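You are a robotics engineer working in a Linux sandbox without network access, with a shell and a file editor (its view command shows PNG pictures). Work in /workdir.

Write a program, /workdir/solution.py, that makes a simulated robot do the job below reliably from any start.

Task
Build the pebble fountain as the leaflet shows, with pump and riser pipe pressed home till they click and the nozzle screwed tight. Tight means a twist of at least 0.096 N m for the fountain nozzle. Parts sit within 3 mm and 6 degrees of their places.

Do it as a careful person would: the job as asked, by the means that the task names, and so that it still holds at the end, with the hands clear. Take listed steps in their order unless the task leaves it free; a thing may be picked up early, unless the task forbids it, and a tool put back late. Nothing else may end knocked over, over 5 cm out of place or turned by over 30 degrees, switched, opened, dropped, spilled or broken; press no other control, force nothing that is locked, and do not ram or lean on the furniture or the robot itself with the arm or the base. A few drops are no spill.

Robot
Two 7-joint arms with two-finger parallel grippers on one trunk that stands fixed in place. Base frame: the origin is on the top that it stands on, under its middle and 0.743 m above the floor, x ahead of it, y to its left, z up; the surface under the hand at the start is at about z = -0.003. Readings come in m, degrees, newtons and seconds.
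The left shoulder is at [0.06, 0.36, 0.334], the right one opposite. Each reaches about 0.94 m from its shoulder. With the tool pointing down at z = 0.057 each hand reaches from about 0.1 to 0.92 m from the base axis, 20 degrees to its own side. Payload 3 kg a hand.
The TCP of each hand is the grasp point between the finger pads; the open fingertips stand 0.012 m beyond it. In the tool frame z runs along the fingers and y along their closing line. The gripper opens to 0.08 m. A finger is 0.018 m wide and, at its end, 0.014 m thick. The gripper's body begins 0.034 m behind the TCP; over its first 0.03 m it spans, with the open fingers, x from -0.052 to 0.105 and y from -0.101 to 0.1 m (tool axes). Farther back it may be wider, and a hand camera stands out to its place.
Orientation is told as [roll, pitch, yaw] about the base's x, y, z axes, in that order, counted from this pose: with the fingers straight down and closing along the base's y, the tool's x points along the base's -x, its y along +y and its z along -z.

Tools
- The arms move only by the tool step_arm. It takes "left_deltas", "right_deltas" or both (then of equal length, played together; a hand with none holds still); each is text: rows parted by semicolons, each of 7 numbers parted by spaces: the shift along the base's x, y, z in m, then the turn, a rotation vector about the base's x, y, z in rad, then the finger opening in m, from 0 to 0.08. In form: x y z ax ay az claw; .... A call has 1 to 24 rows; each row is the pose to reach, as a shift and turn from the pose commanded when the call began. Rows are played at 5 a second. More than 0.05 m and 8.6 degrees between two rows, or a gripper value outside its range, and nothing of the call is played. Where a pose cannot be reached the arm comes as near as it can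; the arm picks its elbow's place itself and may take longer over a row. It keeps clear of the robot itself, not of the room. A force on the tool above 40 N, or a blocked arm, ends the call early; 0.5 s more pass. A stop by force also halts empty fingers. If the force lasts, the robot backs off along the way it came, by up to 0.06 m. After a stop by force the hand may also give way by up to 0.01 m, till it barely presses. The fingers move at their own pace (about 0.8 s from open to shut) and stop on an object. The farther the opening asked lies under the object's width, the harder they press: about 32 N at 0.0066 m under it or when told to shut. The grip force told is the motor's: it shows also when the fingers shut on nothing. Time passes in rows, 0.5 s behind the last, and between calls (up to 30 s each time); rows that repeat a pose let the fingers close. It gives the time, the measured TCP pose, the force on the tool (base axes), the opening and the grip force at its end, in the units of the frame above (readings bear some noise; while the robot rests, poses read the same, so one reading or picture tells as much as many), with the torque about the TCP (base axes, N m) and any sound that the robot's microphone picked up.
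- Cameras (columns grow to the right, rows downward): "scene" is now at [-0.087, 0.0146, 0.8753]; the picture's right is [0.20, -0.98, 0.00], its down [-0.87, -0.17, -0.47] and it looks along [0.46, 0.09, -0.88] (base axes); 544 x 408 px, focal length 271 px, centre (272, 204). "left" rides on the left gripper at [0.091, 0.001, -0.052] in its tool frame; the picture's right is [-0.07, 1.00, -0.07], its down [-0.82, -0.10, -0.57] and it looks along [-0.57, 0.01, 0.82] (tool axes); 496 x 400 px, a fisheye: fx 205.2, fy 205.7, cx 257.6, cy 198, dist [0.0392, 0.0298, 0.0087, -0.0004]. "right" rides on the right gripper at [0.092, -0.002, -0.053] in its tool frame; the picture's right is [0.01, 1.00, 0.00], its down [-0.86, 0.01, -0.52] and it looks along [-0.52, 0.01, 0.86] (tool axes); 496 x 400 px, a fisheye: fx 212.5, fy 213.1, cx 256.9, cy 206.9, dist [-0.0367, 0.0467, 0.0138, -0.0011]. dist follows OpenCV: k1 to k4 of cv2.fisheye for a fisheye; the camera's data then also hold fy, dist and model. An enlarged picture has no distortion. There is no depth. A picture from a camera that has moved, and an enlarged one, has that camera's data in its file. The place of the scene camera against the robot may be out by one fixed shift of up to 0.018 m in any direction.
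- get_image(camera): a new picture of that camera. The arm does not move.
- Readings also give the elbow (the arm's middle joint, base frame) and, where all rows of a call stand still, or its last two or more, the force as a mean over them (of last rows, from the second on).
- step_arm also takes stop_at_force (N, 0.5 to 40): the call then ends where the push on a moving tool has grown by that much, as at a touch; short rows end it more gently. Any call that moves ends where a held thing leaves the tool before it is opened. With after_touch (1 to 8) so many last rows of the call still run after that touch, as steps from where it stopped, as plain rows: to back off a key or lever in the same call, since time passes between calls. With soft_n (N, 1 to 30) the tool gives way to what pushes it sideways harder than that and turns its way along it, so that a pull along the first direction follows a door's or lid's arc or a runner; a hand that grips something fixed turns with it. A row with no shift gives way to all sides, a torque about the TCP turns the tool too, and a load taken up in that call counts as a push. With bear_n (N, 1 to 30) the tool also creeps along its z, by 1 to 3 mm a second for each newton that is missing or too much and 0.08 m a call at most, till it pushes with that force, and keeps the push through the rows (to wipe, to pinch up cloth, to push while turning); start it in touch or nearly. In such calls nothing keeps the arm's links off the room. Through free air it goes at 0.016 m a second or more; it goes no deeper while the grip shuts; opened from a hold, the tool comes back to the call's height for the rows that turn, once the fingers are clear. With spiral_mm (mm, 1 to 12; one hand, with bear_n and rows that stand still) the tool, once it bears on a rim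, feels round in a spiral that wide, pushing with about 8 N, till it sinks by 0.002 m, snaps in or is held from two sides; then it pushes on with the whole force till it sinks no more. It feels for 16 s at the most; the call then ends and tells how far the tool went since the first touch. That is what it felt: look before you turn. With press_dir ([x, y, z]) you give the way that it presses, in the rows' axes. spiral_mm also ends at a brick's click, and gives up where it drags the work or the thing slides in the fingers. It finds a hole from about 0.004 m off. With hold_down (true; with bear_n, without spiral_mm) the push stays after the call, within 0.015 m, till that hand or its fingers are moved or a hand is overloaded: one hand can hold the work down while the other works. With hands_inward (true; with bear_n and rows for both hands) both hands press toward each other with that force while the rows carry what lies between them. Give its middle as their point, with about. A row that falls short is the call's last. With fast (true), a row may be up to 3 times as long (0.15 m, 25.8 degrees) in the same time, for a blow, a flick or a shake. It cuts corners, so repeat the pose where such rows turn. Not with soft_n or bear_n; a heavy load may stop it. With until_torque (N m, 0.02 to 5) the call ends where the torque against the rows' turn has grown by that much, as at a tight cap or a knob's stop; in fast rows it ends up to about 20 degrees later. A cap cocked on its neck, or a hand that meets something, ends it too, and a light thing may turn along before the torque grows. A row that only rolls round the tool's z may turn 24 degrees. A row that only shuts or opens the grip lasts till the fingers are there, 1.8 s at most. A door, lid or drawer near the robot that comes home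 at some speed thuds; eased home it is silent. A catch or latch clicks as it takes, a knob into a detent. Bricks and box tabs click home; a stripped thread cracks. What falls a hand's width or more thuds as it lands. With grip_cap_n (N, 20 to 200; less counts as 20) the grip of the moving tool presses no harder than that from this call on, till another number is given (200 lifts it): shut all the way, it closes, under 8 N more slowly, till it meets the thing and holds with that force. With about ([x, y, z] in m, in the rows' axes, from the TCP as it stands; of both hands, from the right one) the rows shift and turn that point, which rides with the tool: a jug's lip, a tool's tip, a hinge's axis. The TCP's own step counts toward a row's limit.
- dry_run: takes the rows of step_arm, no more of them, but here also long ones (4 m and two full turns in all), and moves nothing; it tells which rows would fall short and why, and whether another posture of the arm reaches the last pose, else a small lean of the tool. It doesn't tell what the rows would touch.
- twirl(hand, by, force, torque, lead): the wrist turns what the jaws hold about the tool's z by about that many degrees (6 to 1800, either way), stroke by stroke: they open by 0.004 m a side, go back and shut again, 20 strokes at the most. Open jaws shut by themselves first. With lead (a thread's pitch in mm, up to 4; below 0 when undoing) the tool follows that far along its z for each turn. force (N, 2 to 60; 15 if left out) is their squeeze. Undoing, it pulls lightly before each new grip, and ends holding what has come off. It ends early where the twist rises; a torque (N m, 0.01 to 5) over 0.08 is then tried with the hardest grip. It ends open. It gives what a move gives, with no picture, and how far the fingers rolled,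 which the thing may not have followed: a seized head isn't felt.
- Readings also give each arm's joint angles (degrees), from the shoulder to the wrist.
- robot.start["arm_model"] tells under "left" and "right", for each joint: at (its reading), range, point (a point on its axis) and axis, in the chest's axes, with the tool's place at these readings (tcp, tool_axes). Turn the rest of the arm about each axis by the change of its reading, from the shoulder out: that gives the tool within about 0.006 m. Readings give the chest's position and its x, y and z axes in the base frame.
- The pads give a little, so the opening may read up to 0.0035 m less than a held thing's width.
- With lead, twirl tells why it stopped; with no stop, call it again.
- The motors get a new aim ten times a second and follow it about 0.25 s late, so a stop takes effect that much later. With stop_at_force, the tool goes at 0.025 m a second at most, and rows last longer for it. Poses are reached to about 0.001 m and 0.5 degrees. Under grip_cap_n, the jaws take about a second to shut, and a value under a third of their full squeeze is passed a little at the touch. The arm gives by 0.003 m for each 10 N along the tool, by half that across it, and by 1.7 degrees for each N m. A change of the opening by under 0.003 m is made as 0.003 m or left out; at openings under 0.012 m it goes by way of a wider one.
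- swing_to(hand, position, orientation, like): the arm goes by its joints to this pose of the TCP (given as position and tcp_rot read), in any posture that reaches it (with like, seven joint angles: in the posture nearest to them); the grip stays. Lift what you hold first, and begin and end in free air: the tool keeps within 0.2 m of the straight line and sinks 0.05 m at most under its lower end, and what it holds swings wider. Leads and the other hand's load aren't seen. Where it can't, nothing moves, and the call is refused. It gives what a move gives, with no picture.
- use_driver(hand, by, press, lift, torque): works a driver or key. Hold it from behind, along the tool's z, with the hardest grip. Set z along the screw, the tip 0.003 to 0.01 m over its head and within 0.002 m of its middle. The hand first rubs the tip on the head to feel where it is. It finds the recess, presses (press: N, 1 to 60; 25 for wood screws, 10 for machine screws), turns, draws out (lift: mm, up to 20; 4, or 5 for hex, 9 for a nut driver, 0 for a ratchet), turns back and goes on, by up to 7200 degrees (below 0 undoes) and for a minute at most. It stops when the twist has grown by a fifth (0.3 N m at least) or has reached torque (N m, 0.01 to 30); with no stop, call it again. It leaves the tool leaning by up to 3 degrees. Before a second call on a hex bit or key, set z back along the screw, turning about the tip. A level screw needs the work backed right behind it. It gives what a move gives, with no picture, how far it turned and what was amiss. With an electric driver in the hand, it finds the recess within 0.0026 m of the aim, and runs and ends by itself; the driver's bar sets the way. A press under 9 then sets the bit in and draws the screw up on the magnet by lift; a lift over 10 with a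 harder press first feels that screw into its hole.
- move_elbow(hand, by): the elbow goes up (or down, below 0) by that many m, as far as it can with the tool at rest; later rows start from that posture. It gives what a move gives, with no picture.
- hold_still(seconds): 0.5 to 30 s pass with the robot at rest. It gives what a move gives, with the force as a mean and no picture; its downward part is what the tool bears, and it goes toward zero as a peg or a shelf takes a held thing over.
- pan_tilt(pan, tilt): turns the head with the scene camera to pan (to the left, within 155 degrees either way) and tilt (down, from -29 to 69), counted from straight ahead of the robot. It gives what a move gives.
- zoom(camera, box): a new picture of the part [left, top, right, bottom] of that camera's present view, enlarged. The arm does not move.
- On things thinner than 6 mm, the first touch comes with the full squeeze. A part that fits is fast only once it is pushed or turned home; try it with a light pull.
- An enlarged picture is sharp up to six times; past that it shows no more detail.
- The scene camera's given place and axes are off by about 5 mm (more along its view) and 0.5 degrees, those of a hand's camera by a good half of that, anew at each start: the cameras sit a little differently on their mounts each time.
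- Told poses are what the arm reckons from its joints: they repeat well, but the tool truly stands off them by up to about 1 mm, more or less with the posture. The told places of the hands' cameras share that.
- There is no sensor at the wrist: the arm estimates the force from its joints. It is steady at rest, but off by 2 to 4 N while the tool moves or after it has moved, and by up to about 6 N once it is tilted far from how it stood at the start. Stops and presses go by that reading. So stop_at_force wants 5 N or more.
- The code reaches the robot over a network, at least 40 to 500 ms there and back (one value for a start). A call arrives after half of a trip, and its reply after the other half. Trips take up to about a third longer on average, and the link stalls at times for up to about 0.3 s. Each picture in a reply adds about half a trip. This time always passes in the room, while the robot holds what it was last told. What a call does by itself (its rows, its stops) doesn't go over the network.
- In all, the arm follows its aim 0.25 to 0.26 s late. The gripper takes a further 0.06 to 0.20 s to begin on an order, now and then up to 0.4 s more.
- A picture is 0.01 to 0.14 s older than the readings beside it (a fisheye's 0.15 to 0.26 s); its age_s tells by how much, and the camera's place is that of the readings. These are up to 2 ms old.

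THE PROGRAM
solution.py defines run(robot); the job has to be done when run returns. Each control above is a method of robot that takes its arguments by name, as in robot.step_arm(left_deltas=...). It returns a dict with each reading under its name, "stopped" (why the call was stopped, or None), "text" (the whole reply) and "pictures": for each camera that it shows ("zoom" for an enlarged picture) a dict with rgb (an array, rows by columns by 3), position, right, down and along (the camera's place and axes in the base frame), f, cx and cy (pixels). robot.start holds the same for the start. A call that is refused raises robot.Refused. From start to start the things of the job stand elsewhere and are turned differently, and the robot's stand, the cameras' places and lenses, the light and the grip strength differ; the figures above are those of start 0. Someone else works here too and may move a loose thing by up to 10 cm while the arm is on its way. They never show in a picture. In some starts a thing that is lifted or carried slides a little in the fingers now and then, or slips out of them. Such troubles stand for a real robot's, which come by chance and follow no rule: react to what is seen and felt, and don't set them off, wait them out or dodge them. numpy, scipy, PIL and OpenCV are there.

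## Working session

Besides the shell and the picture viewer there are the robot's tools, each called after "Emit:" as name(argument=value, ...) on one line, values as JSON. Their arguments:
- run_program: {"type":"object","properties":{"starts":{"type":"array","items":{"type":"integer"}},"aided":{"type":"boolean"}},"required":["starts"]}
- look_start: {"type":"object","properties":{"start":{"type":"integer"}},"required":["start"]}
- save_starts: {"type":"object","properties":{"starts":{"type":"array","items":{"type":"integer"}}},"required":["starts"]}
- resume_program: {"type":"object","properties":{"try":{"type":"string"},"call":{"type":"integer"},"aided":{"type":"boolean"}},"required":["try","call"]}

Start 0 reads:
clock: 0.0
left_position: [0.6122, 0.1602, 0.2513]
left_tcp_rot: [0.0, 0.1, -0.1]
left_contact_force: [0.0, 0.0, 0.0]
left_wrist_torque: [0.0, 0.0, 0.0]
left_gripper_width: 0.08
left_gripper_force: 0.0
left_joint angles: [15.8, 11.7, 4.2, 115.8, -1.1, 52.6, 20.6]
left_elbow: [0.1971, 0.3149, 0.6269]
right_position: [0.529, -0.3218, 0.291]
right_tcp_rot: [0.0, 0.0, 0.0]
right_contact_force: [0.0, 0.0, 0.0]
right_wrist_torque: [0.0, 0.0, 0.0]
right_gripper_width: 0.08
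right_gripper_force: 0.1
right_joint angles: [0.0, -10.4, 4.6, 136.7, 1.0, 53.6, 3.9]
right_elbow: [0.0839, -0.3529, 0.6601]
chest position: [-0.0, 0.0, 0.3341]
chest axes: [[1.0, 0.0003, 0.0], [-0.0003, 1.0, 0.0], [0.0, 0.0, 1.0]]
head pan, tilt: [11.3, 62.0]
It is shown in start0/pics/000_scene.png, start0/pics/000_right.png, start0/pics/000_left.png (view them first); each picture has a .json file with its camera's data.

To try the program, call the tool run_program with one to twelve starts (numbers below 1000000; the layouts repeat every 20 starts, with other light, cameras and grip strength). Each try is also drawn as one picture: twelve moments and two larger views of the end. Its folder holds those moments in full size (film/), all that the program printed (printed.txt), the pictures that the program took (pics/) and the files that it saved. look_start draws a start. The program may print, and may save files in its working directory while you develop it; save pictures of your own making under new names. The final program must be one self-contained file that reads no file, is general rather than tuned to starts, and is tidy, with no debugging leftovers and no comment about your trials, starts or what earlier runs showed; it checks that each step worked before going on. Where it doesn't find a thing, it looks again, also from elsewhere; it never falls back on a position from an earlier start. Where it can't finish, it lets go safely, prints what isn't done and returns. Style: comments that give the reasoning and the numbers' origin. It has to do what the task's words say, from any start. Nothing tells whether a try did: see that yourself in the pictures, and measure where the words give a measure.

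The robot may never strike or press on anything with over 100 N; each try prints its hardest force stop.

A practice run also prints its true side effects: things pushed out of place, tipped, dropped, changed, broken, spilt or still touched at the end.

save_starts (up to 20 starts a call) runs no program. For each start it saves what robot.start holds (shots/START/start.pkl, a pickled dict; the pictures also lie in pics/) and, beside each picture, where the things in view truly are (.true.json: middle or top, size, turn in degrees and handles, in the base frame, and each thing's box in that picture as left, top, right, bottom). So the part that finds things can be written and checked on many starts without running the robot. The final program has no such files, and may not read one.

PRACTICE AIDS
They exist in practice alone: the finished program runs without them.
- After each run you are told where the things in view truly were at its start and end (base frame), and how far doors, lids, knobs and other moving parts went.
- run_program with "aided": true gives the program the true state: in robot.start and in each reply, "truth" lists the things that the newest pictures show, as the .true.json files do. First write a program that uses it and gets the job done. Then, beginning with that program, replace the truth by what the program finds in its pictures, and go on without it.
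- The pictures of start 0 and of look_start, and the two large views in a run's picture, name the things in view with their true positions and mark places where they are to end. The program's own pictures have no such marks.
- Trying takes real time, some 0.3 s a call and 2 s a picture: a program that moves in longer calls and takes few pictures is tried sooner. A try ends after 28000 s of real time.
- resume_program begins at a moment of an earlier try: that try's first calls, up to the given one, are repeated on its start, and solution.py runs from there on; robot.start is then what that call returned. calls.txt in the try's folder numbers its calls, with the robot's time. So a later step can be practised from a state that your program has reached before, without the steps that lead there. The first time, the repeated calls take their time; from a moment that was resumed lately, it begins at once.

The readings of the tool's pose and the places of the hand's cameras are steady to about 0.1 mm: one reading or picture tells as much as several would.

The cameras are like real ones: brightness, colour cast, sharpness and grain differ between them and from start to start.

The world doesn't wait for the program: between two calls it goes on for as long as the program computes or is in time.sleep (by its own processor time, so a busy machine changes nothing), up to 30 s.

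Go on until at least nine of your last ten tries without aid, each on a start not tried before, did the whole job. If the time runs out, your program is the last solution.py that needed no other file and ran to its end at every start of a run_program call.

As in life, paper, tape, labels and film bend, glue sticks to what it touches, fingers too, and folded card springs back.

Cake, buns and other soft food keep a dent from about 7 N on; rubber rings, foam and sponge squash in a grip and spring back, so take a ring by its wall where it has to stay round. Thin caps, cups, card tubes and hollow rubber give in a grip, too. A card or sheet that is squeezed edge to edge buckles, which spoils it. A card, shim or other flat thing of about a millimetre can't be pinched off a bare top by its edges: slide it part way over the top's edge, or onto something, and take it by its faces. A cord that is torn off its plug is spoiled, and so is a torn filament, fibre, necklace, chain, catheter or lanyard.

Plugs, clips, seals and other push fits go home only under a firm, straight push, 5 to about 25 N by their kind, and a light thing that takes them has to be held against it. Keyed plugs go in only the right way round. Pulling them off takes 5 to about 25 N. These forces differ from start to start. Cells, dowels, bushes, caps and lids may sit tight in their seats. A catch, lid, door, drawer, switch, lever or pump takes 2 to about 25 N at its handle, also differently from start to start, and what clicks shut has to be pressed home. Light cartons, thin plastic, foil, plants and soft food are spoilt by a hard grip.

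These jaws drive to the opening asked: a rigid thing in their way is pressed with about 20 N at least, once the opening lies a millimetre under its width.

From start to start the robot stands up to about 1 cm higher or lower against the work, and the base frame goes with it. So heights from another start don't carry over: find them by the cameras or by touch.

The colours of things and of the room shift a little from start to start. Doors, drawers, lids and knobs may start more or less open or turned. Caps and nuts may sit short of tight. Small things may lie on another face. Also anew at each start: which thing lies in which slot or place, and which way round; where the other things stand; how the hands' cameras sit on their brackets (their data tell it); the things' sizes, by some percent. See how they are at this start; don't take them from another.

```bash
cd /workdir; ls -laR . | head -50; for f in start0/pics/*.json; do echo $f; cat $f; echo; done; nproc; free -g; python3 -c "import cv2, numpy, scipy; print(cv2.__version__, numpy.__version__, scipy.__version__)"
```

```text
.:
total 16
drwxr-xr-x  4 agent agent 4096 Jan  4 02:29 .
drwxr-xr-x 22 root  root  4096 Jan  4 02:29 ..
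drwxr-xr-x  2 agent agent 4096 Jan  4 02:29 pics
drwxr-xr-x  3 agent agent 4096 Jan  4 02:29 start0

./pics:
total 8
drwxr-xr-x 2 agent agent 4096 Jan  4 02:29 .
drwxr-xr-x 4 agent agent 4096 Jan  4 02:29 ..

./start0:
total 12
drwxr-xr-x 3 agent agent 4096 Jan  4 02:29 .
drwxr-xr-x 4 agent agent 4096 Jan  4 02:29 ..
drwxr-xr-x 2 agent agent 4096 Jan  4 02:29 pics

./start0/pics:
total 888
drwxr-xr-x 2 agent agent   4096 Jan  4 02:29 .
drwxr-xr-x 3 agent agent   4096 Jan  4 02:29 ..
-rw-r--r-- 1 agent agent    272 Jan  1  1970 000_left.json
-rw-r--r-- 1 agent agent 297980 Jan  1  1970 000_left.png
-rw-r--r-- 1 agent agent    275 Jan  1  1970 000_right.json
-rw-r--r-- 1 agent agent 254953 Jan  1  1970 000_right.png
-rw-r--r-- 1 agent agent    198 Jan  1  1970 000_scene.json
-rw-r--r-- 1 agent agent 328055 Jan  1  1970 000_scene.png
start0/pics/000_left.json
{"position": [0.5216, 0.1616, 0.3037], "right": [0.0714, 0.9953, 0.0655], "down": [0.8189, -0.096, 0.5659], "along": [0.5695, 0.0133, -0.8219], "f": 205.2, "cx": 257.6, "cy": 198.0, "fy": 205.7, "dist": [0.0392, 0.0298, 0.0087, -0.0004], "model": "fisheye", "age_s": 0.17}
start0/pics/000_right.json
{"position": [0.4368, -0.3239, 0.344], "right": [-0.0116, 0.9999, -0.0009], "down": [0.857, 0.0105, 0.5153], "along": [0.5152, 0.0052, -0.8571], "f": 212.5, "cx": 256.9, "cy": 206.9, "fy": 213.1, "dist": [-0.0367, 0.0467, 0.0138, -0.0011], "model": "fisheye", "age_s": 0.229}
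start0/pics/000_scene.json
{"position": [-0.087, 0.0146, 0.8753], "right": [0.1969, -0.9804, 0.0], "down": [-0.8655, -0.1738, -0.4699], "along": [0.4607, 0.0925, -0.8827], "f": 271.0, "cx": 272.0, "cy": 204.0, "age_s": 0.041}
2
               total        used        free      shared  buff/cache   available
Mem:               3           0           3           0           0           3
Swap:              0           0           0
4.12.0 2.3.5 1.16.1
```

View /workdir/start0/pics/000_scene.png

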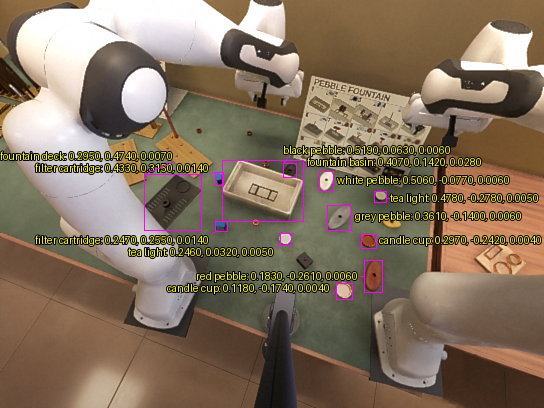

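View /workdir/start0/pics/000_right.png

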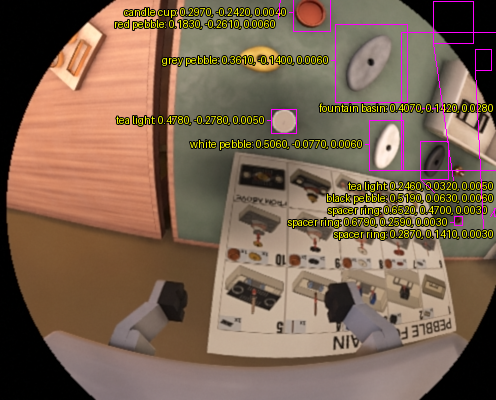

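View /workdir/start0/pics/000_left.png

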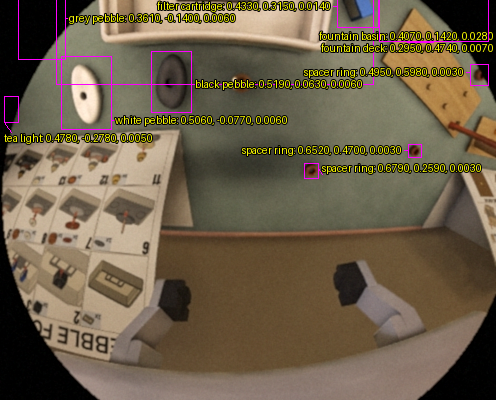

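Emit:
save_starts(starts=[0,1,2,3,4,5,6,7,8,9,10,11,12,13,14,15,16,17,18,19])

```text
shots/0: start.pkl, pics/000_scene.true.json, pics/000_right.true.json, pics/000_left.true.json
shots/1: start.pkl, pics/000_scene.true.json, pics/000_right.true.json, pics/000_left.true.json
shots/2: start.pkl, pics/000_scene.true.json, pics/000_right.true.json, pics/000_left.true.json
shots/3: start.pkl, pics/000_scene.true.json, pics/000_right.true.json, pics/000_left.true.json
shots/4: start.pkl, pics/000_scene.true.json, pics/000_right.true.json, pics/000_left.true.json
shots/5: start.pkl, pics/000_scene.true.json, pics/000_right.true.json, pics/000_left.true.json
shots/6: start.pkl, pics/000_scene.true.json, pics/000_right.true.json, pics/000_left.true.json
shots/7: start.pkl, pics/000_scene.true.json, pics/000_right.true.json, pics/000_left.true.json
shots/8: start.pkl, pics/000_scene.true.json, pics/000_right.true.json, pics/000_left.true.json
shots/9: start.pkl, pics/000_scene.true.json, pics/000_right.true.json, pics/000_left.true.json
shots/10: start.pkl, pics/000_scene.true.json, pics/000_right.true.json, pics/000_left.true.json
shots/11: start.pkl, pics/000_scene.true.json, pics/000_right.true.json, pics/000_left.true.json
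shots/12: start.pkl, pics/000_scene.true.json, pics/000_right.true.json, pics/000_left.true.json
shots/13: start.pkl, pics/000_scene.true.json, pics/000_right.true.json, pics/000_left.true.json
shots/14: start.pkl, pics/000_scene.true.json, pics/000_right.true.json, pics/000_left.true.json
shots/15: start.pkl, pics/000_scene.true.json, pics/000_right.true.json, pics/000_left.true.json
shots/16: start.pkl, pics/000_scene.true.json, pics/000_right.true.json, pics/000_left.true.json
shots/17: start.pkl, pics/000_scene.true.json, pics/000_right.true.json, pics/000_left.true.json
shots/18: start.pkl, pics/000_scene.true.json, pics/000_right.true.json, pics/000_left.true.json
shots/19: start.pkl, pics/000_scene.true.json, pics/000_right.true.json, pics/000_left.true.json
```

```bash
cd /workdir; ls -R shots | head -30; ls pics | head; cat shots/0/pics/*scene.true.json
```

```text
shots:
0
1
10
11
12
13
14
15
16
17
18
19
2
3
4
5
6
7
8
9

shots/0:
pics
start.pkl

shots/0/pics:
000_left.json
000_left.png
000_left.true.json
{"time_s": 0.0, "things": [{"name": "fountain basin", "centre": [0.407, 0.142, 0.028], "size": [0.251, 0.145, 0.062], "yaw": -100.0, "tilt": 0, "foot_top_z": [-0.003, 0.059], "box": [222, 160, 303, 221]}, {"name": "filter cartridge", "centre": [0.433, 0.315, 0.014], "size": [0.019, 0.035, 0.033], "yaw": -65.0, "tilt": 0, "foot_top_z": [-0.003, 0.03], "box": [215, 172, 223, 185]}, {"name": "filter cartridge", "centre": [0.247, 0.255, 0.014], "size": [0.019, 0.035, 0.033], "yaw": 7.0, "tilt": 0, "foot_top_z": [-0.003, 0.03], "box": [215, 221, 227, 231]}, {"name": "fountain deck", "centre": [0.295, 0.474, 0.007], "size": [0.234, 0.128, 0.019], "yaw": -22.0, "tilt": 0, "foot_top_z": [-0.003, 0.017], "box": [144, 174, 201, 230]}, {"name": "candle cup", "centre": [0.118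, -0.174, 0.004], "size": [0.045, 0.045, 0.013], "yaw": -132.0, "tilt": 0, "foot_top_z": [-0.003, 0.01], "box": [336, 283, 352, 299]}, {"name": "tea light", "centre": [0.478, -0.278, 0.005], "size": [0.037, 0.037, 0.015], "yaw": -15.0, "tilt": 0, "foot_top_z": [-0.003, 0.013], "box": [374, 191, 386, 202]}, {"name": "candle cup", "centre": [0.297, -0.242, 0.004], "size": [0.045, 0.045, 0.013], "yaw": 72.0, "tilt": 0, "foot_top_z": [-0.003, 0.01], "box": [361, 234, 376, 248]}, {"name": "tea light", "centre": [0.246, 0.032, 0.005], "size": [0.037, 0.037, 0.015], "yaw": 12.0, "tilt": 0, "foot_top_z": [-0.003, 0.013], "box": [280, 233, 291, 245]}, {"name": "grey pebble", "centre": [0.361, -0.14, 0.006], "size": [0.116, 0.051, 0.017], "yaw": 149.0, "tilt": 0, "foot_top_z": [-0.003, 0.015], "box": [327, 205, 351, 230]}, {"name": "spacer ring", "centre": [0.495, 0.598, 0.003], "size": [0.021, 0.021, 0.012], "yaw": -51.0, "tilt": 0, "foot_top_z": [-0.003, 0.009]}, {"name": "red pebble", "centre": [0.183, -0.261, 0.006], "size": [0.1, 0.049, 0.017], "yaw": -8.0, "tilt": 0, "foot_top_z": [-0.003, 0.015], "box": [364, 260, 382, 292]}, {"name": "spacer ring", "centre": [0.652, 0.47, 0.003], "size": [0.021, 0.021, 0.012], "yaw": 73.0, "tilt": 0, "foot_top_z": [-0.003, 0.009]}, {"name": "white pebble", "centre": [0.506, -0.077, 0.006], "size": [0.087, 0.046, 0.016], "yaw": 171.0, "tilt": 0, "foot_top_z": [-0.003, 0.014], "box": [319, 171, 333, 191]}, {"name": "spacer ring", "centre": [0.679, 0.259, 0.003], "size": [0.021, 0.021, 0.012], "yaw": 88.0, "tilt": 0, "foot_top_z": [-0.003, 0.009]}, {"name": "black pebble", "centre": [0.519, 0.063, 0.006], "size": [0.073, 0.042, 0.016], "yaw": -14.0, "tilt": 0, "foot_top_z": [-0.003, 0.014], "box": [283, 163, 296, 177]}, {"name": "spacer ring",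 "centre": [0.287, 0.141, 0.003], "size": [0.021, 0.021, 0.012], "yaw": -160.0, "tilt": 0, "foot_top_z": [-0.003, 0.009]}]}
```

```bash
cd /workdir; python3 -c "
import pickle,json,numpy as np
s=pickle.load(open('shots/0/start.pkl','rb'))
for k,v in s.items():
    if k=='pictures':
        for c,p in v.items(): print(c,{a:(b if a!='rgb' else b.shape) for a,b in p.items()})
    else: print(k,':',v)
from collections import Counter
for i in range(20):
    T={}
    for c in ['scene','left','right']:
        for t in json.load(open(f'shots/{i}/pics/000_{c}.true.json'))['things']:
            T[(t['name'],tuple(t['centre']))]=t
    print(i,dict(Counter(k[0] for k in T)))
"
cat > solution.py <<'E'
def run(robot):
    robot.zoom(camera="scene", box=[295, 65, 445, 177])
    robot.zoom(camera="scene", box=[295, 70, 375, 130])
    robot.zoom(camera="scene", box=[355, 80, 435, 140])
    robot.zoom(camera="scene", box=[295, 105, 375, 165])
    robot.zoom(camera="scene", box=[355, 115, 435, 175])
    robot.zoom(camera="scene", box=[120, 90, 300, 240])
    robot.zoom(camera="scene", box=[240, 150, 420, 310])
E
```

```text
stopped : None
text : clock: 0.0
left_position: [0.6122, 0.1602, 0.2513]
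left_tcp_rot: [0.0, 0.1, -0.1]
left_contact_force: [0.0, 0.0, 0.0]
left_wrist_torque: [0.0, 0.0, 0.0]
left_gripper_width: 0.08
left_gripper_force: 0.0
left_joint angles: [15.8, 11.7, 4.2, 115.8, -1.1, 52.6, 20.6]
left_elbow: [0.1971, 0.3149, 0.6269]
right_position: [0.529, -0.3218, 0.291]
right_tcp_rot: [0.0, 0.0, 0.0]
right_contact_force: [0.0, 0.0, 0.0]
right_wrist_torque: [0.0, 0.0, 0.0]
right_gripper_width: 0.08
right_gripper_force: 0.1
right_joint angles: [0.0, -10.4, 4.6, 136.7, 1.0, 53.6, 3.9]
right_elbow: [0.0839, -0.3529, 0.6601]
chest position: [-0.0, 0.0, 0.3341]
chest axes: [[1.0, 0.0003, 0.0], [-0.0003, 1.0, 0.0], [0.0, 0.0, 1.0]]
head pan, tilt: [11.3, 62.0]
clock : 0.0
left_position : [0.6122, 0.1602, 0.2513]
left_tcp_rot : [0.0, 0.1, -0.1]
left_contact_force : [0.0, 0.0, 0.0]
left_wrist_torque : [0.0, 0.0, 0.0]
left_gripper_width : 0.08
left_gripper_force : 0.0
left_joint angles : [15.8, 11.7, 4.2, 115.8, -1.1, 52.6, 20.6]
left_elbow : [0.1971, 0.3149, 0.6269]
right_position : [0.529, -0.3218, 0.291]
right_tcp_rot : [0.0, 0.0, 0.0]
right_contact_force : [0.0, 0.0, 0.0]
right_wrist_torque : [0.0, 0.0, 0.0]
right_gripper_width : 0.08
right_gripper_force : 0.1
right_joint angles : [0.0, -10.4, 4.6, 136.7, 1.0, 53.6, 3.9]
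right_elbow : [0.0839, -0.3529, 0.6601]
chest position : [-0.0, 0.0, 0.3341]
chest axes : [[1.0, 0.0003, 0.0], [-0.0003, 1.0, 0.0], [0.0, 0.0, 1.0]]
head pan, tilt : [11.3, 62.0]
scene {'position': array([-0.087 ,  0.0146,  0.8753]), 'right': array([ 0.1969, -0.9804,  0.    ]), 'down': array([-0.8655, -0.1738, -0.4699]), 'along': array([ 0.4607,  0.0925, -0.8827]), 'f': 271.0, 'cx': 272.0, 'cy': 204.0, 'age_s': 0.041, 'rgb': (408, 544, 3)}
right {'position': array([ 0.4368, -0.3239,  0.344 ]), 'right': array([-1.160e-02,  9.999e-01, -9.000e-04]), 'down': array([0.857 , 0.0105, 0.5153]), 'along': array([ 0.5152,  0.0052, -0.8571]), 'f': 212.5, 'cx': 256.9, 'cy': 206.9, 'fy': 213.1, 'dist': array([-0.0367,  0.0467,  0.0138, -0.0011]), 'model': 'fisheye', 'age_s': 0.229, 'rgb': (400, 496, 3)}
left {'position': array([0.5216, 0.1616, 0.3037]), 'right': array([0.0714, 0.9953, 0.0655]), 'down': array([ 0.8189, -0.096 ,  0.5659]), 'along': array([ 0.5695,  0.0133, -0.8219]), 'f': 205.2, 'cx': 257.6, 'cy': 198.0, 'fy': 205.7, 'dist': array([ 0.0392,  0.0298,  0.0087, -0.0004]), 'model': 'fisheye', 'age_s': 0.17, 'rgb': (400, 496, 3)}
arm_model : {'left': {'at': [15.84, 11.69, 4.24, 115.84, -1.09, 52.57, 20.57], 'range': [[-164.0, 164.0], [-99.0, 99.0], [-164.0, 164.0], [6.0, 174.0], [-164.0, 164.0], [-33.0, 179.0], [-209.0, 119.0]], 'point': [[0.06, 0.36, 0.0], [0.06, 0.36, 0.0], [0.1216, 0.3425, 0.3095], [0.1974, 0.3147, 0.2928], [0.5301, 0.191, 0.1246], [0.5301, 0.191, 0.1246], [0.6123, 0.16, 0.0175]], 'axis': [[0.0, 0.0, -1.0], [0.2729, 0.962, 0.0], [-0.1949, 0.0553, -0.9793], [0.3418, 0.9397, -0.015], [-0.7425, 0.2798, 0.6086], [0.3527, 0.9357, 0.0002], [0.001, -0.0006, 1.0]], 'slides': [False, False, False, False, False, False, False], 'tcp': [0.6122, 0.1601, -0.0825], 'tool_axes':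 [[-1.0, 0.0014, 0.001], [0.0014, 1.0, 0.0006], [-0.001, 0.0006, -1.0]]}, 'right': {'at': [-0.03, -10.36, 4.6, 136.75, 1.0, 53.6, 3.87], 'range': [[-164.0, 164.0], [-99.0, 99.0], [-164.0, 164.0], [6.0, 174.0], [-164.0, 164.0], [-33.0, 179.0], [-209.0, 119.0]], 'point': [[0.06, -0.36, 0.0], [0.06, -0.36, 0.0], [0.0032, -0.36, 0.3109], [0.0841, -0.3534, 0.3257], [0.4411, -0.3277, 0.1641], [0.4411, -0.3277, 0.1641], [0.5289, -0.3218, 0.057]], 'axis': [[0.0, 0.0, 1.0], [0.0005, 1.0, 0.0], [-0.1798, 0.0001, 0.9837], [-0.0783, 0.9968, -0.0144], [0.8028, 0.0545, -0.5937], [-0.0679, 0.9977, -0.0003], [-0.0003, -0.0003, -1.0]], 'slides': [False, False, False, False, False, False, False], 'tcp': [0.5289, -0.3218, -0.043], 'tool_axes': [[-1.0, -0.0004, 0.0003], [-0.0004, 1.0, -0.0003], [-0.0003, -0.0003, -1.0]]}}
0 {'fountain basin': 1, 'filter cartridge': 2, 'fountain deck': 1, 'candle cup': 2, 'tea light': 2, 'grey pebble': 1, 'spacer ring': 4, 'red pebble': 1, 'white pebble': 1, 'black pebble': 1}
1 {'fountain basin': 1, 'filter cartridge': 2, 'fountain deck': 1, 'candle cup': 2, 'tea light': 2, 'grey pebble': 1, 'red pebble': 1, 'spacer ring': 3, 'white pebble': 1, 'black pebble': 1, 'yellow pebble': 1}
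2 {'fountain basin': 1, 'filter cartridge': 2, 'fountain deck': 1, 'candle cup': 2, 'tea light': 2, 'grey pebble': 1, 'spacer ring': 4, 'red pebble': 1, 'white pebble': 1, 'black pebble': 1}
3 {'fountain basin': 1, 'filter cartridge': 2, 'fountain deck': 1, 'candle cup': 2, 'tea light': 2, 'grey pebble': 1, 'spacer ring': 4, 'red pebble': 1, 'white pebble': 1, 'black pebble': 1}
4 {'fountain basin': 1, 'filter cartridge': 2, 'fountain deck': 1, 'candle cup': 2, 'tea light': 2, 'grey pebble': 1, 'spacer ring': 4, 'red pebble': 1, 'white pebble': 1, 'black pebble': 1}
5 {'fountain basin': 1, 'filter cartridge': 2, 'fountain deck': 1, 'candle cup': 2, 'tea light': 2, 'grey pebble': 1, 'spacer ring': 4, 'red pebble': 1, 'white pebble': 1, 'black pebble': 1}
6 {'fountain basin': 1, 'filter cartridge': 2, 'fountain deck': 1, 'candle cup': 2, 'tea light': 2, 'grey pebble': 1, 'spacer ring': 4, 'red pebble': 1, 'white pebble': 1, 'black pebble': 1}
7 {'fountain basin': 1, 'filter cartridge': 2, 'fountain deck': 1, 'candle cup': 2, 'tea light': 2, 'grey pebble': 1, 'spacer ring': 4, 'red pebble': 1, 'white pebble': 1, 'black pebble': 1}
8 {'fountain basin': 1, 'filter cartridge': 2, 'fountain deck': 1, 'candle cup': 2, 'tea light': 2, 'grey pebble': 1, 'spacer ring': 4, 'red pebble': 1, 'white pebble': 1, 'black pebble': 1}
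9 {'fountain basin': 1, 'filter cartridge': 2, 'fountain deck': 1, 'candle cup': 2, 'tea light': 2, 'grey pebble': 1, 'spacer ring': 4, 'red pebble': 1, 'white pebble': 1, 'black pebble': 1}
10 {'fountain basin': 1, 'filter cartridge': 2, 'fountain deck': 1, 'candle cup': 2, 'tea light': 2, 'grey pebble': 1, 'spacer ring': 4, 'red pebble': 1, 'white pebble': 1, 'black pebble': 1}
11 {'fountain basin': 1, 'filter cartridge': 2, 'fountain deck': 1, 'candle cup': 2, 'tea light': 2, 'grey pebble': 1, 'spacer ring': 3, 'red pebble': 1, 'white pebble': 1, 'black pebble': 1, 'yellow pebble': 1}
12 {'fountain basin': 1, 'filter cartridge': 2, 'fountain deck': 1, 'candle cup': 2, 'tea light': 2, 'grey pebble': 1, 'red pebble': 1, 'spacer ring': 3, 'white pebble': 1, 'black pebble': 1, 'yellow pebble': 1}
13 {'fountain basin': 1, 'filter cartridge': 2, 'fountain deck': 1, 'candle cup': 2, 'tea light': 2, 'grey pebble': 1, 'red pebble': 1, 'spacer ring': 3, 'white pebble': 1, 'black pebble': 1, 'yellow pebble': 1}
14 {'fountain basin': 1, 'filter cartridge': 2, 'fountain deck': 1, 'candle cup': 2, 'tea light': 2, 'grey pebble': 1, 'spacer ring': 3, 'red pebble': 1, 'white pebble': 1, 'black pebble': 1, 'yellow pebble': 1}
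15 {'fountain basin': 1, 'filter cartridge': 2, 'fountain deck': 1, 'candle cup': 2, 'tea light': 2, 'grey pebble': 1, 'spacer ring': 4, 'red pebble': 1, 'white pebble': 1, 'black pebble': 1}
16 {'fountain basin': 1, 'filter cartridge': 2, 'fountain deck': 1, 'candle cup': 2, 'tea light': 2, 'grey pebble': 1, 'spacer ring': 4, 'red pebble': 1, 'white pebble': 1, 'black pebble': 1}
17 {'fountain basin': 1, 'filter cartridge': 2, 'fountain deck': 1, 'candle cup': 2, 'tea light': 2, 'grey pebble': 1, 'spacer ring': 4, 'red pebble': 1, 'white pebble': 1, 'black pebble': 1}
18 {'fountain basin': 1, 'filter cartridge': 2, 'fountain deck': 1, 'candle cup': 2, 'tea light': 2, 'grey pebble': 1, 'spacer ring': 4, 'red pebble': 1, 'white pebble': 1, 'black pebble': 1}
19 {'fountain basin': 1, 'filter cartridge': 2, 'fountain deck': 1, 'candle cup': 2, 'tea light': 2, 'grey pebble': 1, 'spacer ring': 4, 'red pebble': 1, 'white pebble': 1, 'black pebble': 1}
```

Emit:
run_program(starts=[0])

```text
start 0: the program ran to its end; ended at 1 s after 7 calls; force stops 0; side effects: none; picture: runs/002_start0/film.png
truly, at the start (base frame, m): fountain basin middle [0.407, 0.142, 0.028], turned -100.0 degrees; filter cartridge middle [0.433, 0.315, 0.014], turned -65.0 degrees; filter cartridge middle [0.247, 0.255, 0.014], turned 7.0 degrees; fountain deck middle [0.295, 0.474, 0.007], turned -22.0 degrees; candle cup middle [0.118, -0.174, 0.004], turned -132.0 degrees; tea light middle [0.478, -0.278, 0.005], turned -15.0 degrees; candle cup middle [0.297, -0.242, 0.004], turned 72.0 degrees; tea light middle [0.246, 0.032, 0.005], turned 12.0 degrees; grey pebble middle [0.361, -0.14, 0.006], turned 149.0 degrees; spacer ring middle [0.495, 0.598, 0.003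], turned -51.0 degrees; red pebble middle [0.183, -0.261, 0.006], turned -8.0 degrees; spacer ring middle [0.652, 0.47, 0.003], turned 73.0 degrees; white pebble middle [0.506, -0.077, 0.006], turned 171.0 degrees; spacer ring middle [0.679, 0.259, 0.003], turned 88.0 degrees; black pebble middle [0.519, 0.063, 0.006], turned -14.0 degrees; spacer ring middle [0.287, 0.141, 0.003], turned -160.0 degrees
truly, at the end (base frame, m): fountain basin middle [0.407, 0.142, 0.028], turned -100.0 degrees; filter cartridge middle [0.433, 0.315, 0.014], turned -65.0 degrees; filter cartridge middle [0.247, 0.255, 0.014], turned 7.0 degrees; fountain deck middle [0.295, 0.474, 0.007], turned -22.0 degrees; candle cup middle [0.118, -0.174, 0.004], turned -132.0 degrees; tea light middle [0.478, -0.278, 0.005], turned -15.0 degrees; candle cup middle [0.297, -0.242, 0.004], turned 72.0 degrees; tea light middle [0.246, 0.032, 0.005], turned 12.0 degrees; grey pebble middle [0.361, -0.14, 0.006], turned 149.0 degrees; spacer ring middle [0.495, 0.598, 0.003], turned -51.0 degrees; red pebble middle [0.183, -0.261, 0.006], turned -8.0 degrees; spacer ring middle [0.652, 0.47, 0.003], turned 73.0 degrees; white pebble middle [0.506, -0.077, 0.006], turned 171.0 degrees; spacer ring middle [0.679, 0.259, 0.003], turned 88.0 degrees; black pebble middle [0.519, 0.063, 0.006], turned -14.0 degrees; spacer ring middle [0.287, 0.141, 0.003], turned -160.0 degrees
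```

```bash
cd /workdir; ls -R runs; cat runs/002_start0/calls.txt; cat runs/002_start0/pics/001*.json
```

```text
runs:
002_start0

runs/002_start0:
calls.txt
film
film.png
pics
printed.txt
solution.py

runs/002_start0/film:
00_0s.png
01_0s.png
02_0s.png
03_0s.png
04_0s.png
05_0s.png
06_1s.png
07_1s.png
08_1s.png
09_1s.png
10_1s.png
11_1s.png

runs/002_start0/pics:
000_left.json
000_left.png
000_right.json
000_right.png
000_scene.json
000_scene.png
001_zoom.json
001_zoom.png
002_zoom.json
002_zoom.png
003_zoom.json
003_zoom.png
004_zoom.json
004_zoom.png
005_zoom.json
005_zoom.png
006_zoom.json
006_zoom.png
007_zoom.json
007_zoom.png
1 0.1 s zoom
2 0.2 s zoom
3 0.3 s zoom
4 0.4 s zoom
5 0.5 s zoom
6 0.6 s zoom
7 0.7 s zoom
{"position": [-0.087, 0.0146, 0.8753], "right": [0.1967, -0.9805, 0.0], "down": [-0.8655, -0.1736, -0.4699], "along": [0.4607, 0.0924, -0.8827], "f": 982.9, "cx": -83.4, "cy": 505.0, "age_s": 0.035}
```

View /workdir/runs/002_start0/film.png

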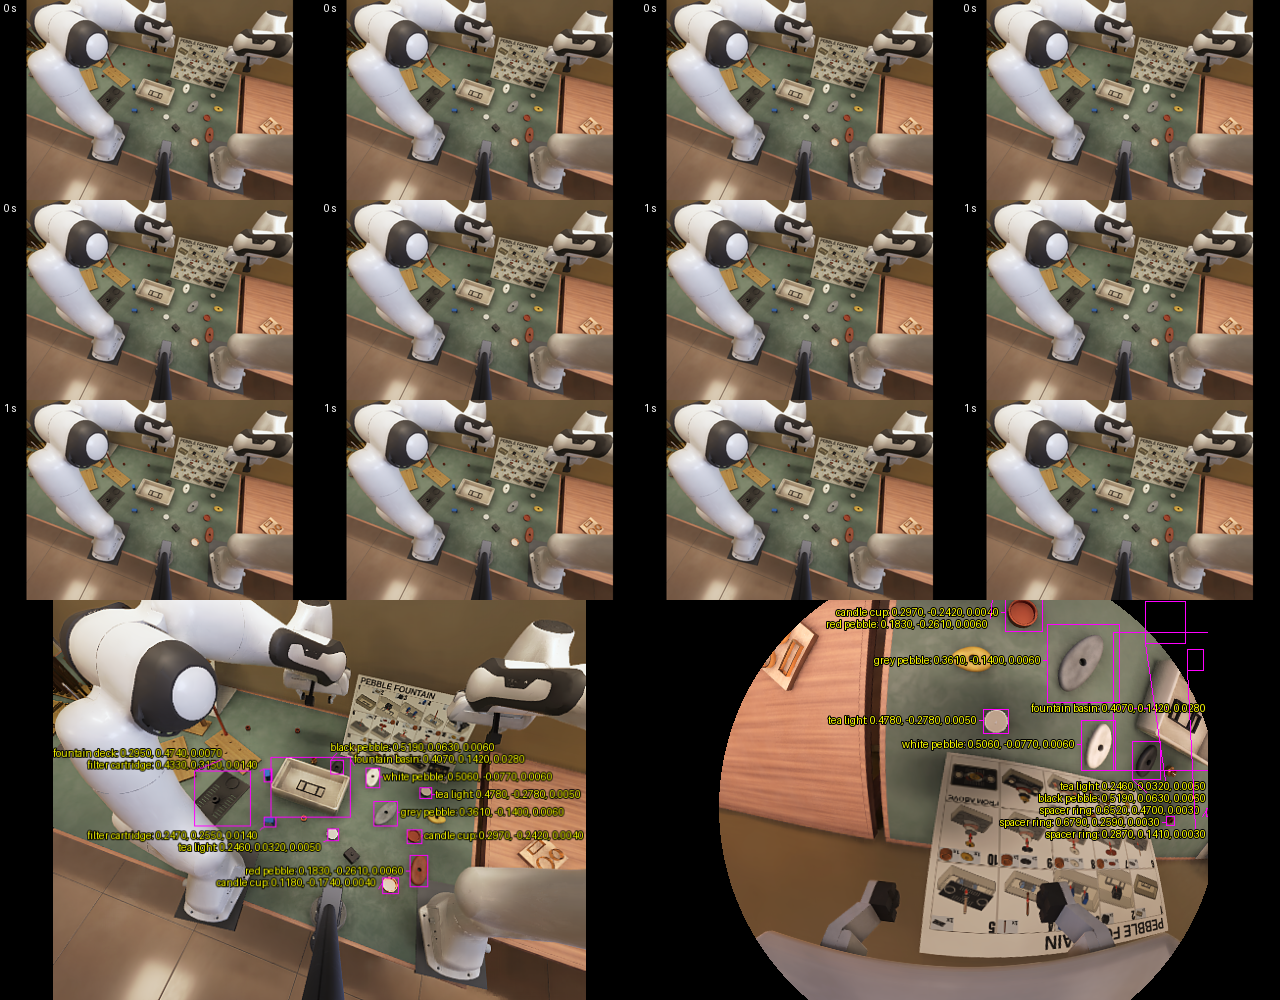

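```bash
cd /workdir; mkdir -p tmp; cat > mont.py <<'E'
import sys,cv2,numpy as np
def mont(files,out,cols=2,scale=1.0,label=True):
    ims=[]
    for f in files:
        im=cv2.imread(f) if isinstance(f,str) else f
        if scale!=1: im=cv2.resize(im,None,fx=scale,fy=scale,interpolation=cv2.INTER_CUBIC if scale>1 else cv2.INTER_AREA)
        if label and isinstance(f,str):
            t=f.replace('runs/','').replace('/pics','').replace('.png','').replace('shots/','')[-30:]
            cv2.putText(im,t,(2,12),0,0.4,(0,0,0),3);cv2.putText(im,t,(2,12),0,0.4,(0,255,255),1)
        ims.append(im)
    h=max(i.shape[0] for i in ims);w=max(i.shape[1] for i in ims)
    rows=(len(ims)+cols-1)//cols
    M=np.zeros((rows*h,cols*w,3),np.uint8)
    for k,i in enumerate(ims):
        M[k//cols*h:k//cols*h+i.shape[0],k%cols*w:k%cols*w+i.shape[1]]=i
    cv2.imwrite(out,M)
if __name__=='__main__':
    mont(sys.argv[4:],sys.argv[1],int(sys.argv[2]),float(sys.argv[3]))
E
python3 mont.py tmp/a.png 2 1.3 runs/002_start0/pics/00[2-5]_zoom.png; python3 mont.py tmp/b.png 2 1.4 runs/002_start0/pics/00[67]_zoom.png
```

```text
(no output)
```

View /workdir/tmp/a.png

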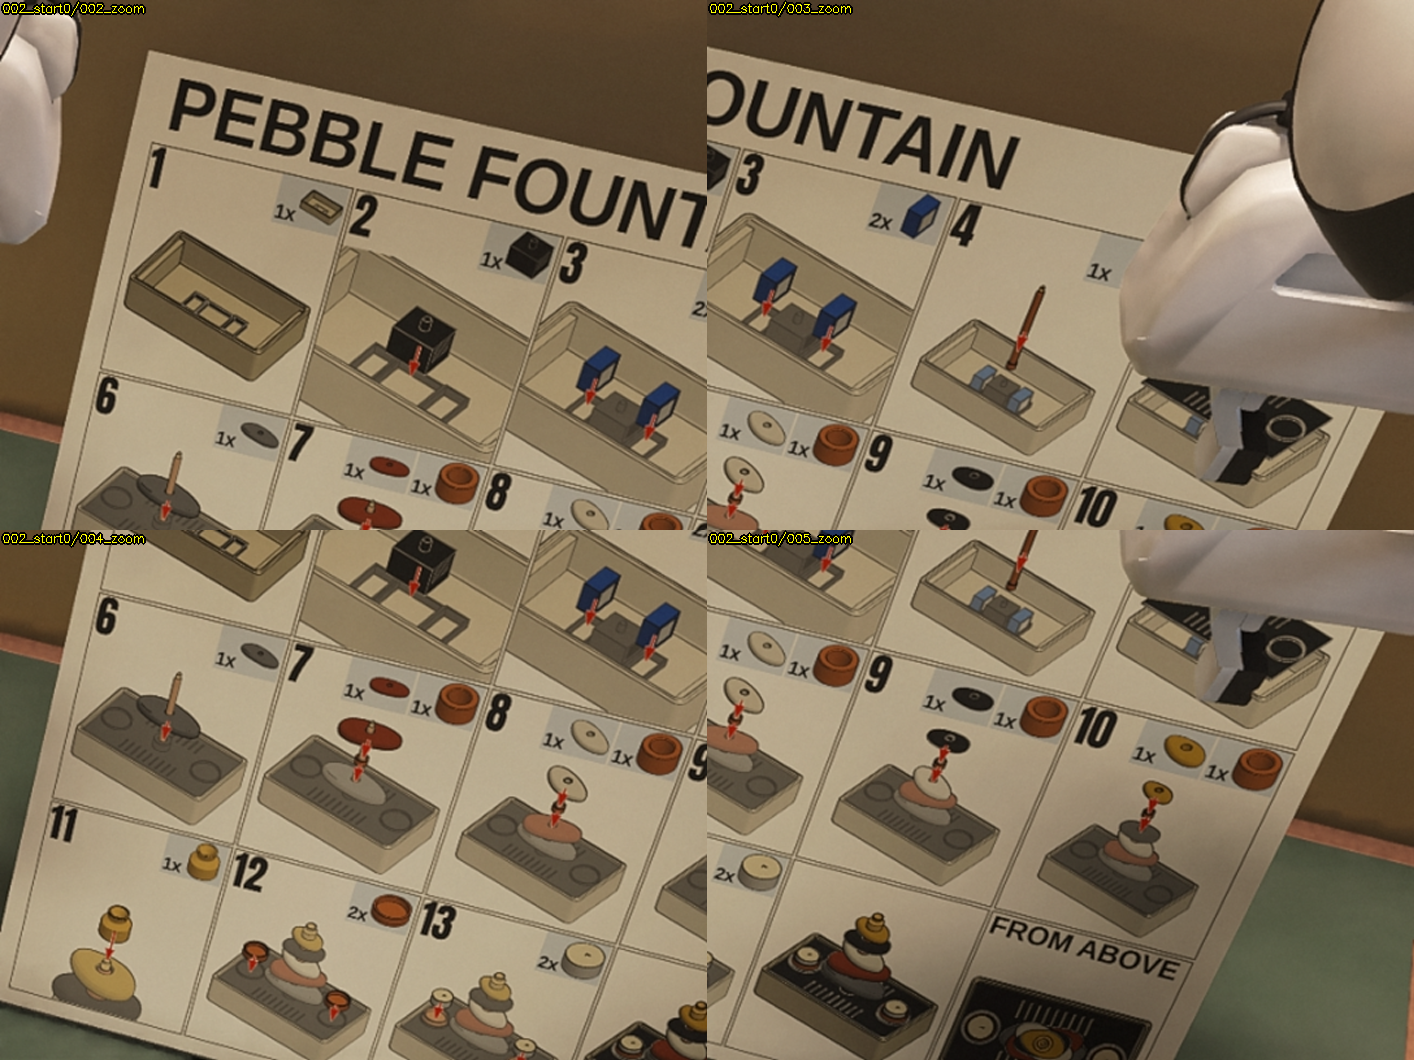

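View /workdir/tmp/b.png

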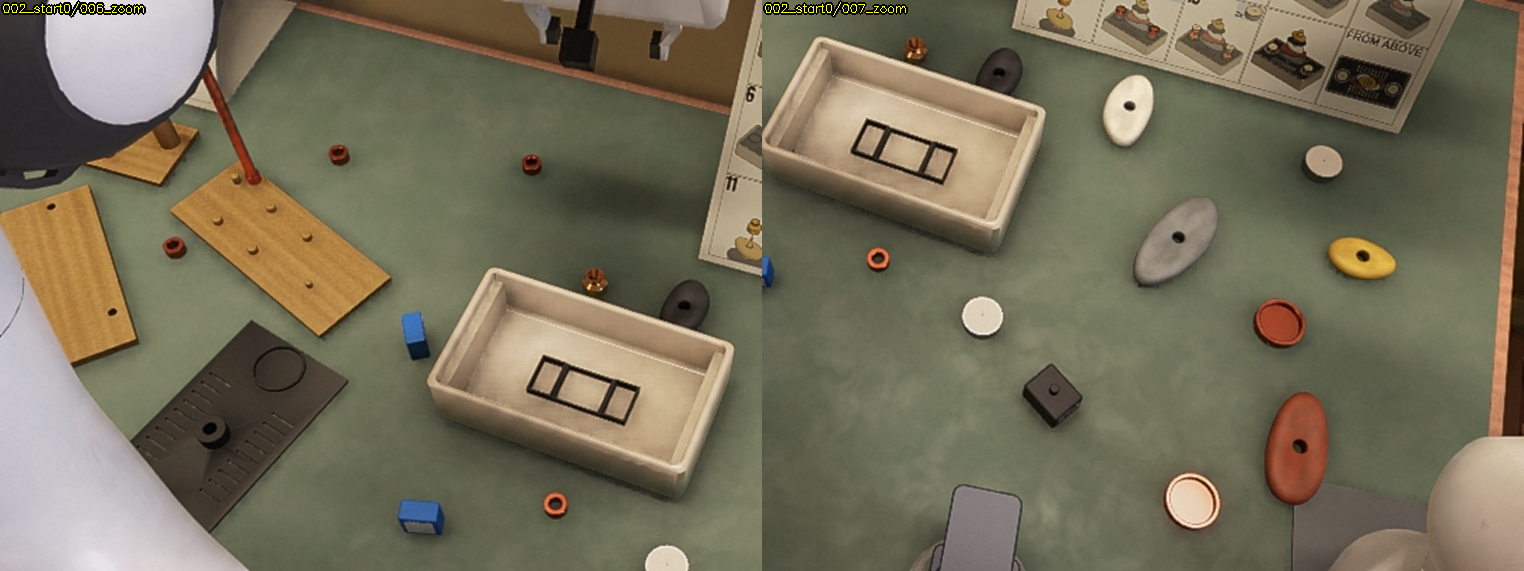

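```bash
cd /workdir; python3 - <<'E'
import pickle,cv2,numpy as np
from mont import mont
ims=[]
for i in range(20):
    s=pickle.load(open(f'shots/{i}/start.pkl','rb'))
    im=s['pictures']['scene']['rgb'][:,:,::-1].copy()
    cv2.putText(im,str(i),(5,25),0,0.9,(0,255,255),2)
    ims.append(im)
    print(i,s['left_position'],s['right_position'],s['head pan, tilt'],s['pictures']['scene']['position'],s['pictures']['scene']['f'],s['chest position'], s['left_tcp_rot'],s['right_tcp_rot'])
mont(ims[:9],'tmp/a.png',3);mont(ims[9:18],'tmp/b.png',3)
E
```

```text
0 [0.6122, 0.1602, 0.2513] [0.529, -0.3218, 0.291] [11.3, 62.0] [-0.087   0.0146  0.8753] 271.0 [-0.0, 0.0, 0.3341] [0.0, 0.1, -0.1] [0.0, 0.0, 0.0]
1 [0.6555, 0.1711, 0.332] [0.617, -0.3001, 0.3325] [11.8, 64.7] [-0.0912  0.0145  0.8718] 213.1 [-0.0001, -0.0003, 0.3341] [0.0, 0.0, 0.0] [0.0, 0.0, 0.0]
2 [0.4851, -0.0171, 0.2542] [0.4472, -0.5013, 0.3243] [1.1, 63.7] [-0.0882  0.0014  0.873 ] 279.0 [0.0, 0.0, 0.3341] [0.0, 0.0, 0.0] [0.0, 0.0, 0.0]
3 [0.5542, -0.0961, 0.3364] [0.3795, -0.5344, 0.3335] [-8.1, 66.6] [-0.0935 -0.0094  0.8695] 247.1 [-0.0001, 0.0001, 0.3339] [0.0, 0.0, 0.0] [0.0, 0.2, 0.1]
4 [0.5306, -0.0011, 0.2488] [0.4799, -0.4702, 0.2706] [2.7, 68.9] [-0.0966  0.003   0.8669] 213.7 [-0.0001, 0.0, 0.334] [0.1, 0.0, -0.3] [0.0, 0.0, -0.1]
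5 [0.6624, 0.1079, 0.2762] [0.5551, -0.422, 0.3402] [13.3, 63.0] [-0.089   0.0168  0.874 ] 203.5 [0.0001, -0.0, 0.3338] [0.0, 0.0, 0.1] [0.0, 0.0, 0.0]
6 [0.5325, 0.2227, 0.3243] [0.6025, -0.1773, 0.2814] [16.0, 62.4] [-0.0889  0.0204  0.8747] 275.7 [0.0, 0.0, 0.3339] [0.0, 0.1, 0.0] [0.0, 0.0, 0.1]
7 [0.6564, 0.1227, 0.3376] [0.4463, -0.3418, 0.3463] [13.4, 64.5] [-0.0914  0.0164  0.872 ] 275.7 [0.0001, -0.0, 0.334] [0.0, 0.0, 0.0] [0.0, 0.0, 0.0]
8 [0.6175, 0.2303, 0.3396] [0.6149, -0.2673, 0.3264] [11.5, 62.9] [-0.0884  0.0145  0.8741] 249.4 [-0.0001, 0.0001, 0.334] [0.0, -0.1, -0.1] [0.0, 0.0, 0.0]
9 [0.5457, 0.0462, 0.2719] [0.47, -0.437, 0.3288] [5.2, 63.9] [-0.0888  0.0065  0.8729] 250.3 [0.0002, -0.0, 0.3339] [0.0, 0.0, -0.1] [-0.1, 0.1, 0.1]
10 [0.5117, 0.2661, 0.3577] [0.497, -0.1867, 0.3355] [10.4, 65.5] [-0.0921  0.0124  0.8709] 281.5 [-0.0, 0.0001, 0.3339] [0.0, 0.1, 0.0] [0.0, 0.0, 0.0]
11 [0.5332, -0.0351, 0.3225] [0.4158, -0.5387, 0.3555] [-2.9, 65.2] [-0.0906 -0.0035  0.8712] 208.5 [-0.0, -0.0, 0.3339] [0.0, 0.0, 0.1] [0.0, 0.0, 0.0]
12 [0.6556, 0.2344, 0.3054] [0.465, -0.2871, 0.3147] [15.7, 64.5] [-0.0921  0.0191  0.872 ] 269.9 [0.0001, -0.0001, 0.3342] [0.0, 0.0, 0.0] [0.0, 0.0, 0.1]
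13 [0.636, 0.078, 0.2996] [0.401, -0.3538, 0.3384] [10.2, 62.4] [-0.0874  0.0131  0.8747] 202.9 [-0.0003, 0.0001, 0.334] [0.0, 0.0, -0.1] [0.0, 0.0, 0.0]
14 [0.6385, 0.2147, 0.2872] [0.4864, -0.2764, 0.2632] [0.7, 66.2] [-9.200e-02  8.000e-04  8.701e-01] 247.2 [-0.0001, -0.0001, 0.334] [0.0, -0.1, 0.0] [0.0, 0.0, -0.1]
15 [0.5585, -0.0942, 0.3295] [0.4052, -0.5358, 0.3015] [-24.3, 64.4] [-0.0955 -0.0291  0.8722] 203.6 [-0.0001, -0.0, 0.334] [0.0, 0.0, 0.0] [0.0, 0.0, 0.0]
16 [0.4854, 0.0001, 0.2546] [0.4628, -0.4866, 0.3083] [-10.4, 63.8] [-0.0895 -0.0129  0.873 ] 265.1 [0.0001, -0.0001, 0.334] [0.0, 0.0, 0.0] [0.0, 0.0, 0.0]
17 [0.5175, 0.2635, 0.2866] [0.5151, -0.255, 0.2994] [13.1, 61.9] [-0.0872  0.0169  0.8754] 231.4 [0.0001, -0.0001, 0.334] [0.0, 0.0, 0.1] [0.0, 0.0, 0.0]
18 [0.5737, 0.1008, 0.3441] [0.4387, -0.311, 0.2505] [9.0, 63.7] [-0.0891  0.0112  0.8731] 240.3 [-0.0001, -0.0002, 0.334] [0.0, 0.1, 0.0] [0.0, 0.0, -0.1]
19 [0.5551, 0.0694, 0.34] [0.4357, -0.3302, 0.307] [4.3, 61.5] [-0.0851  0.0056  0.8758] 266.1 [-0.0, -0.0003, 0.3342] [0.0, 0.0, -0.1] [0.0, 0.0, 0.0]
```

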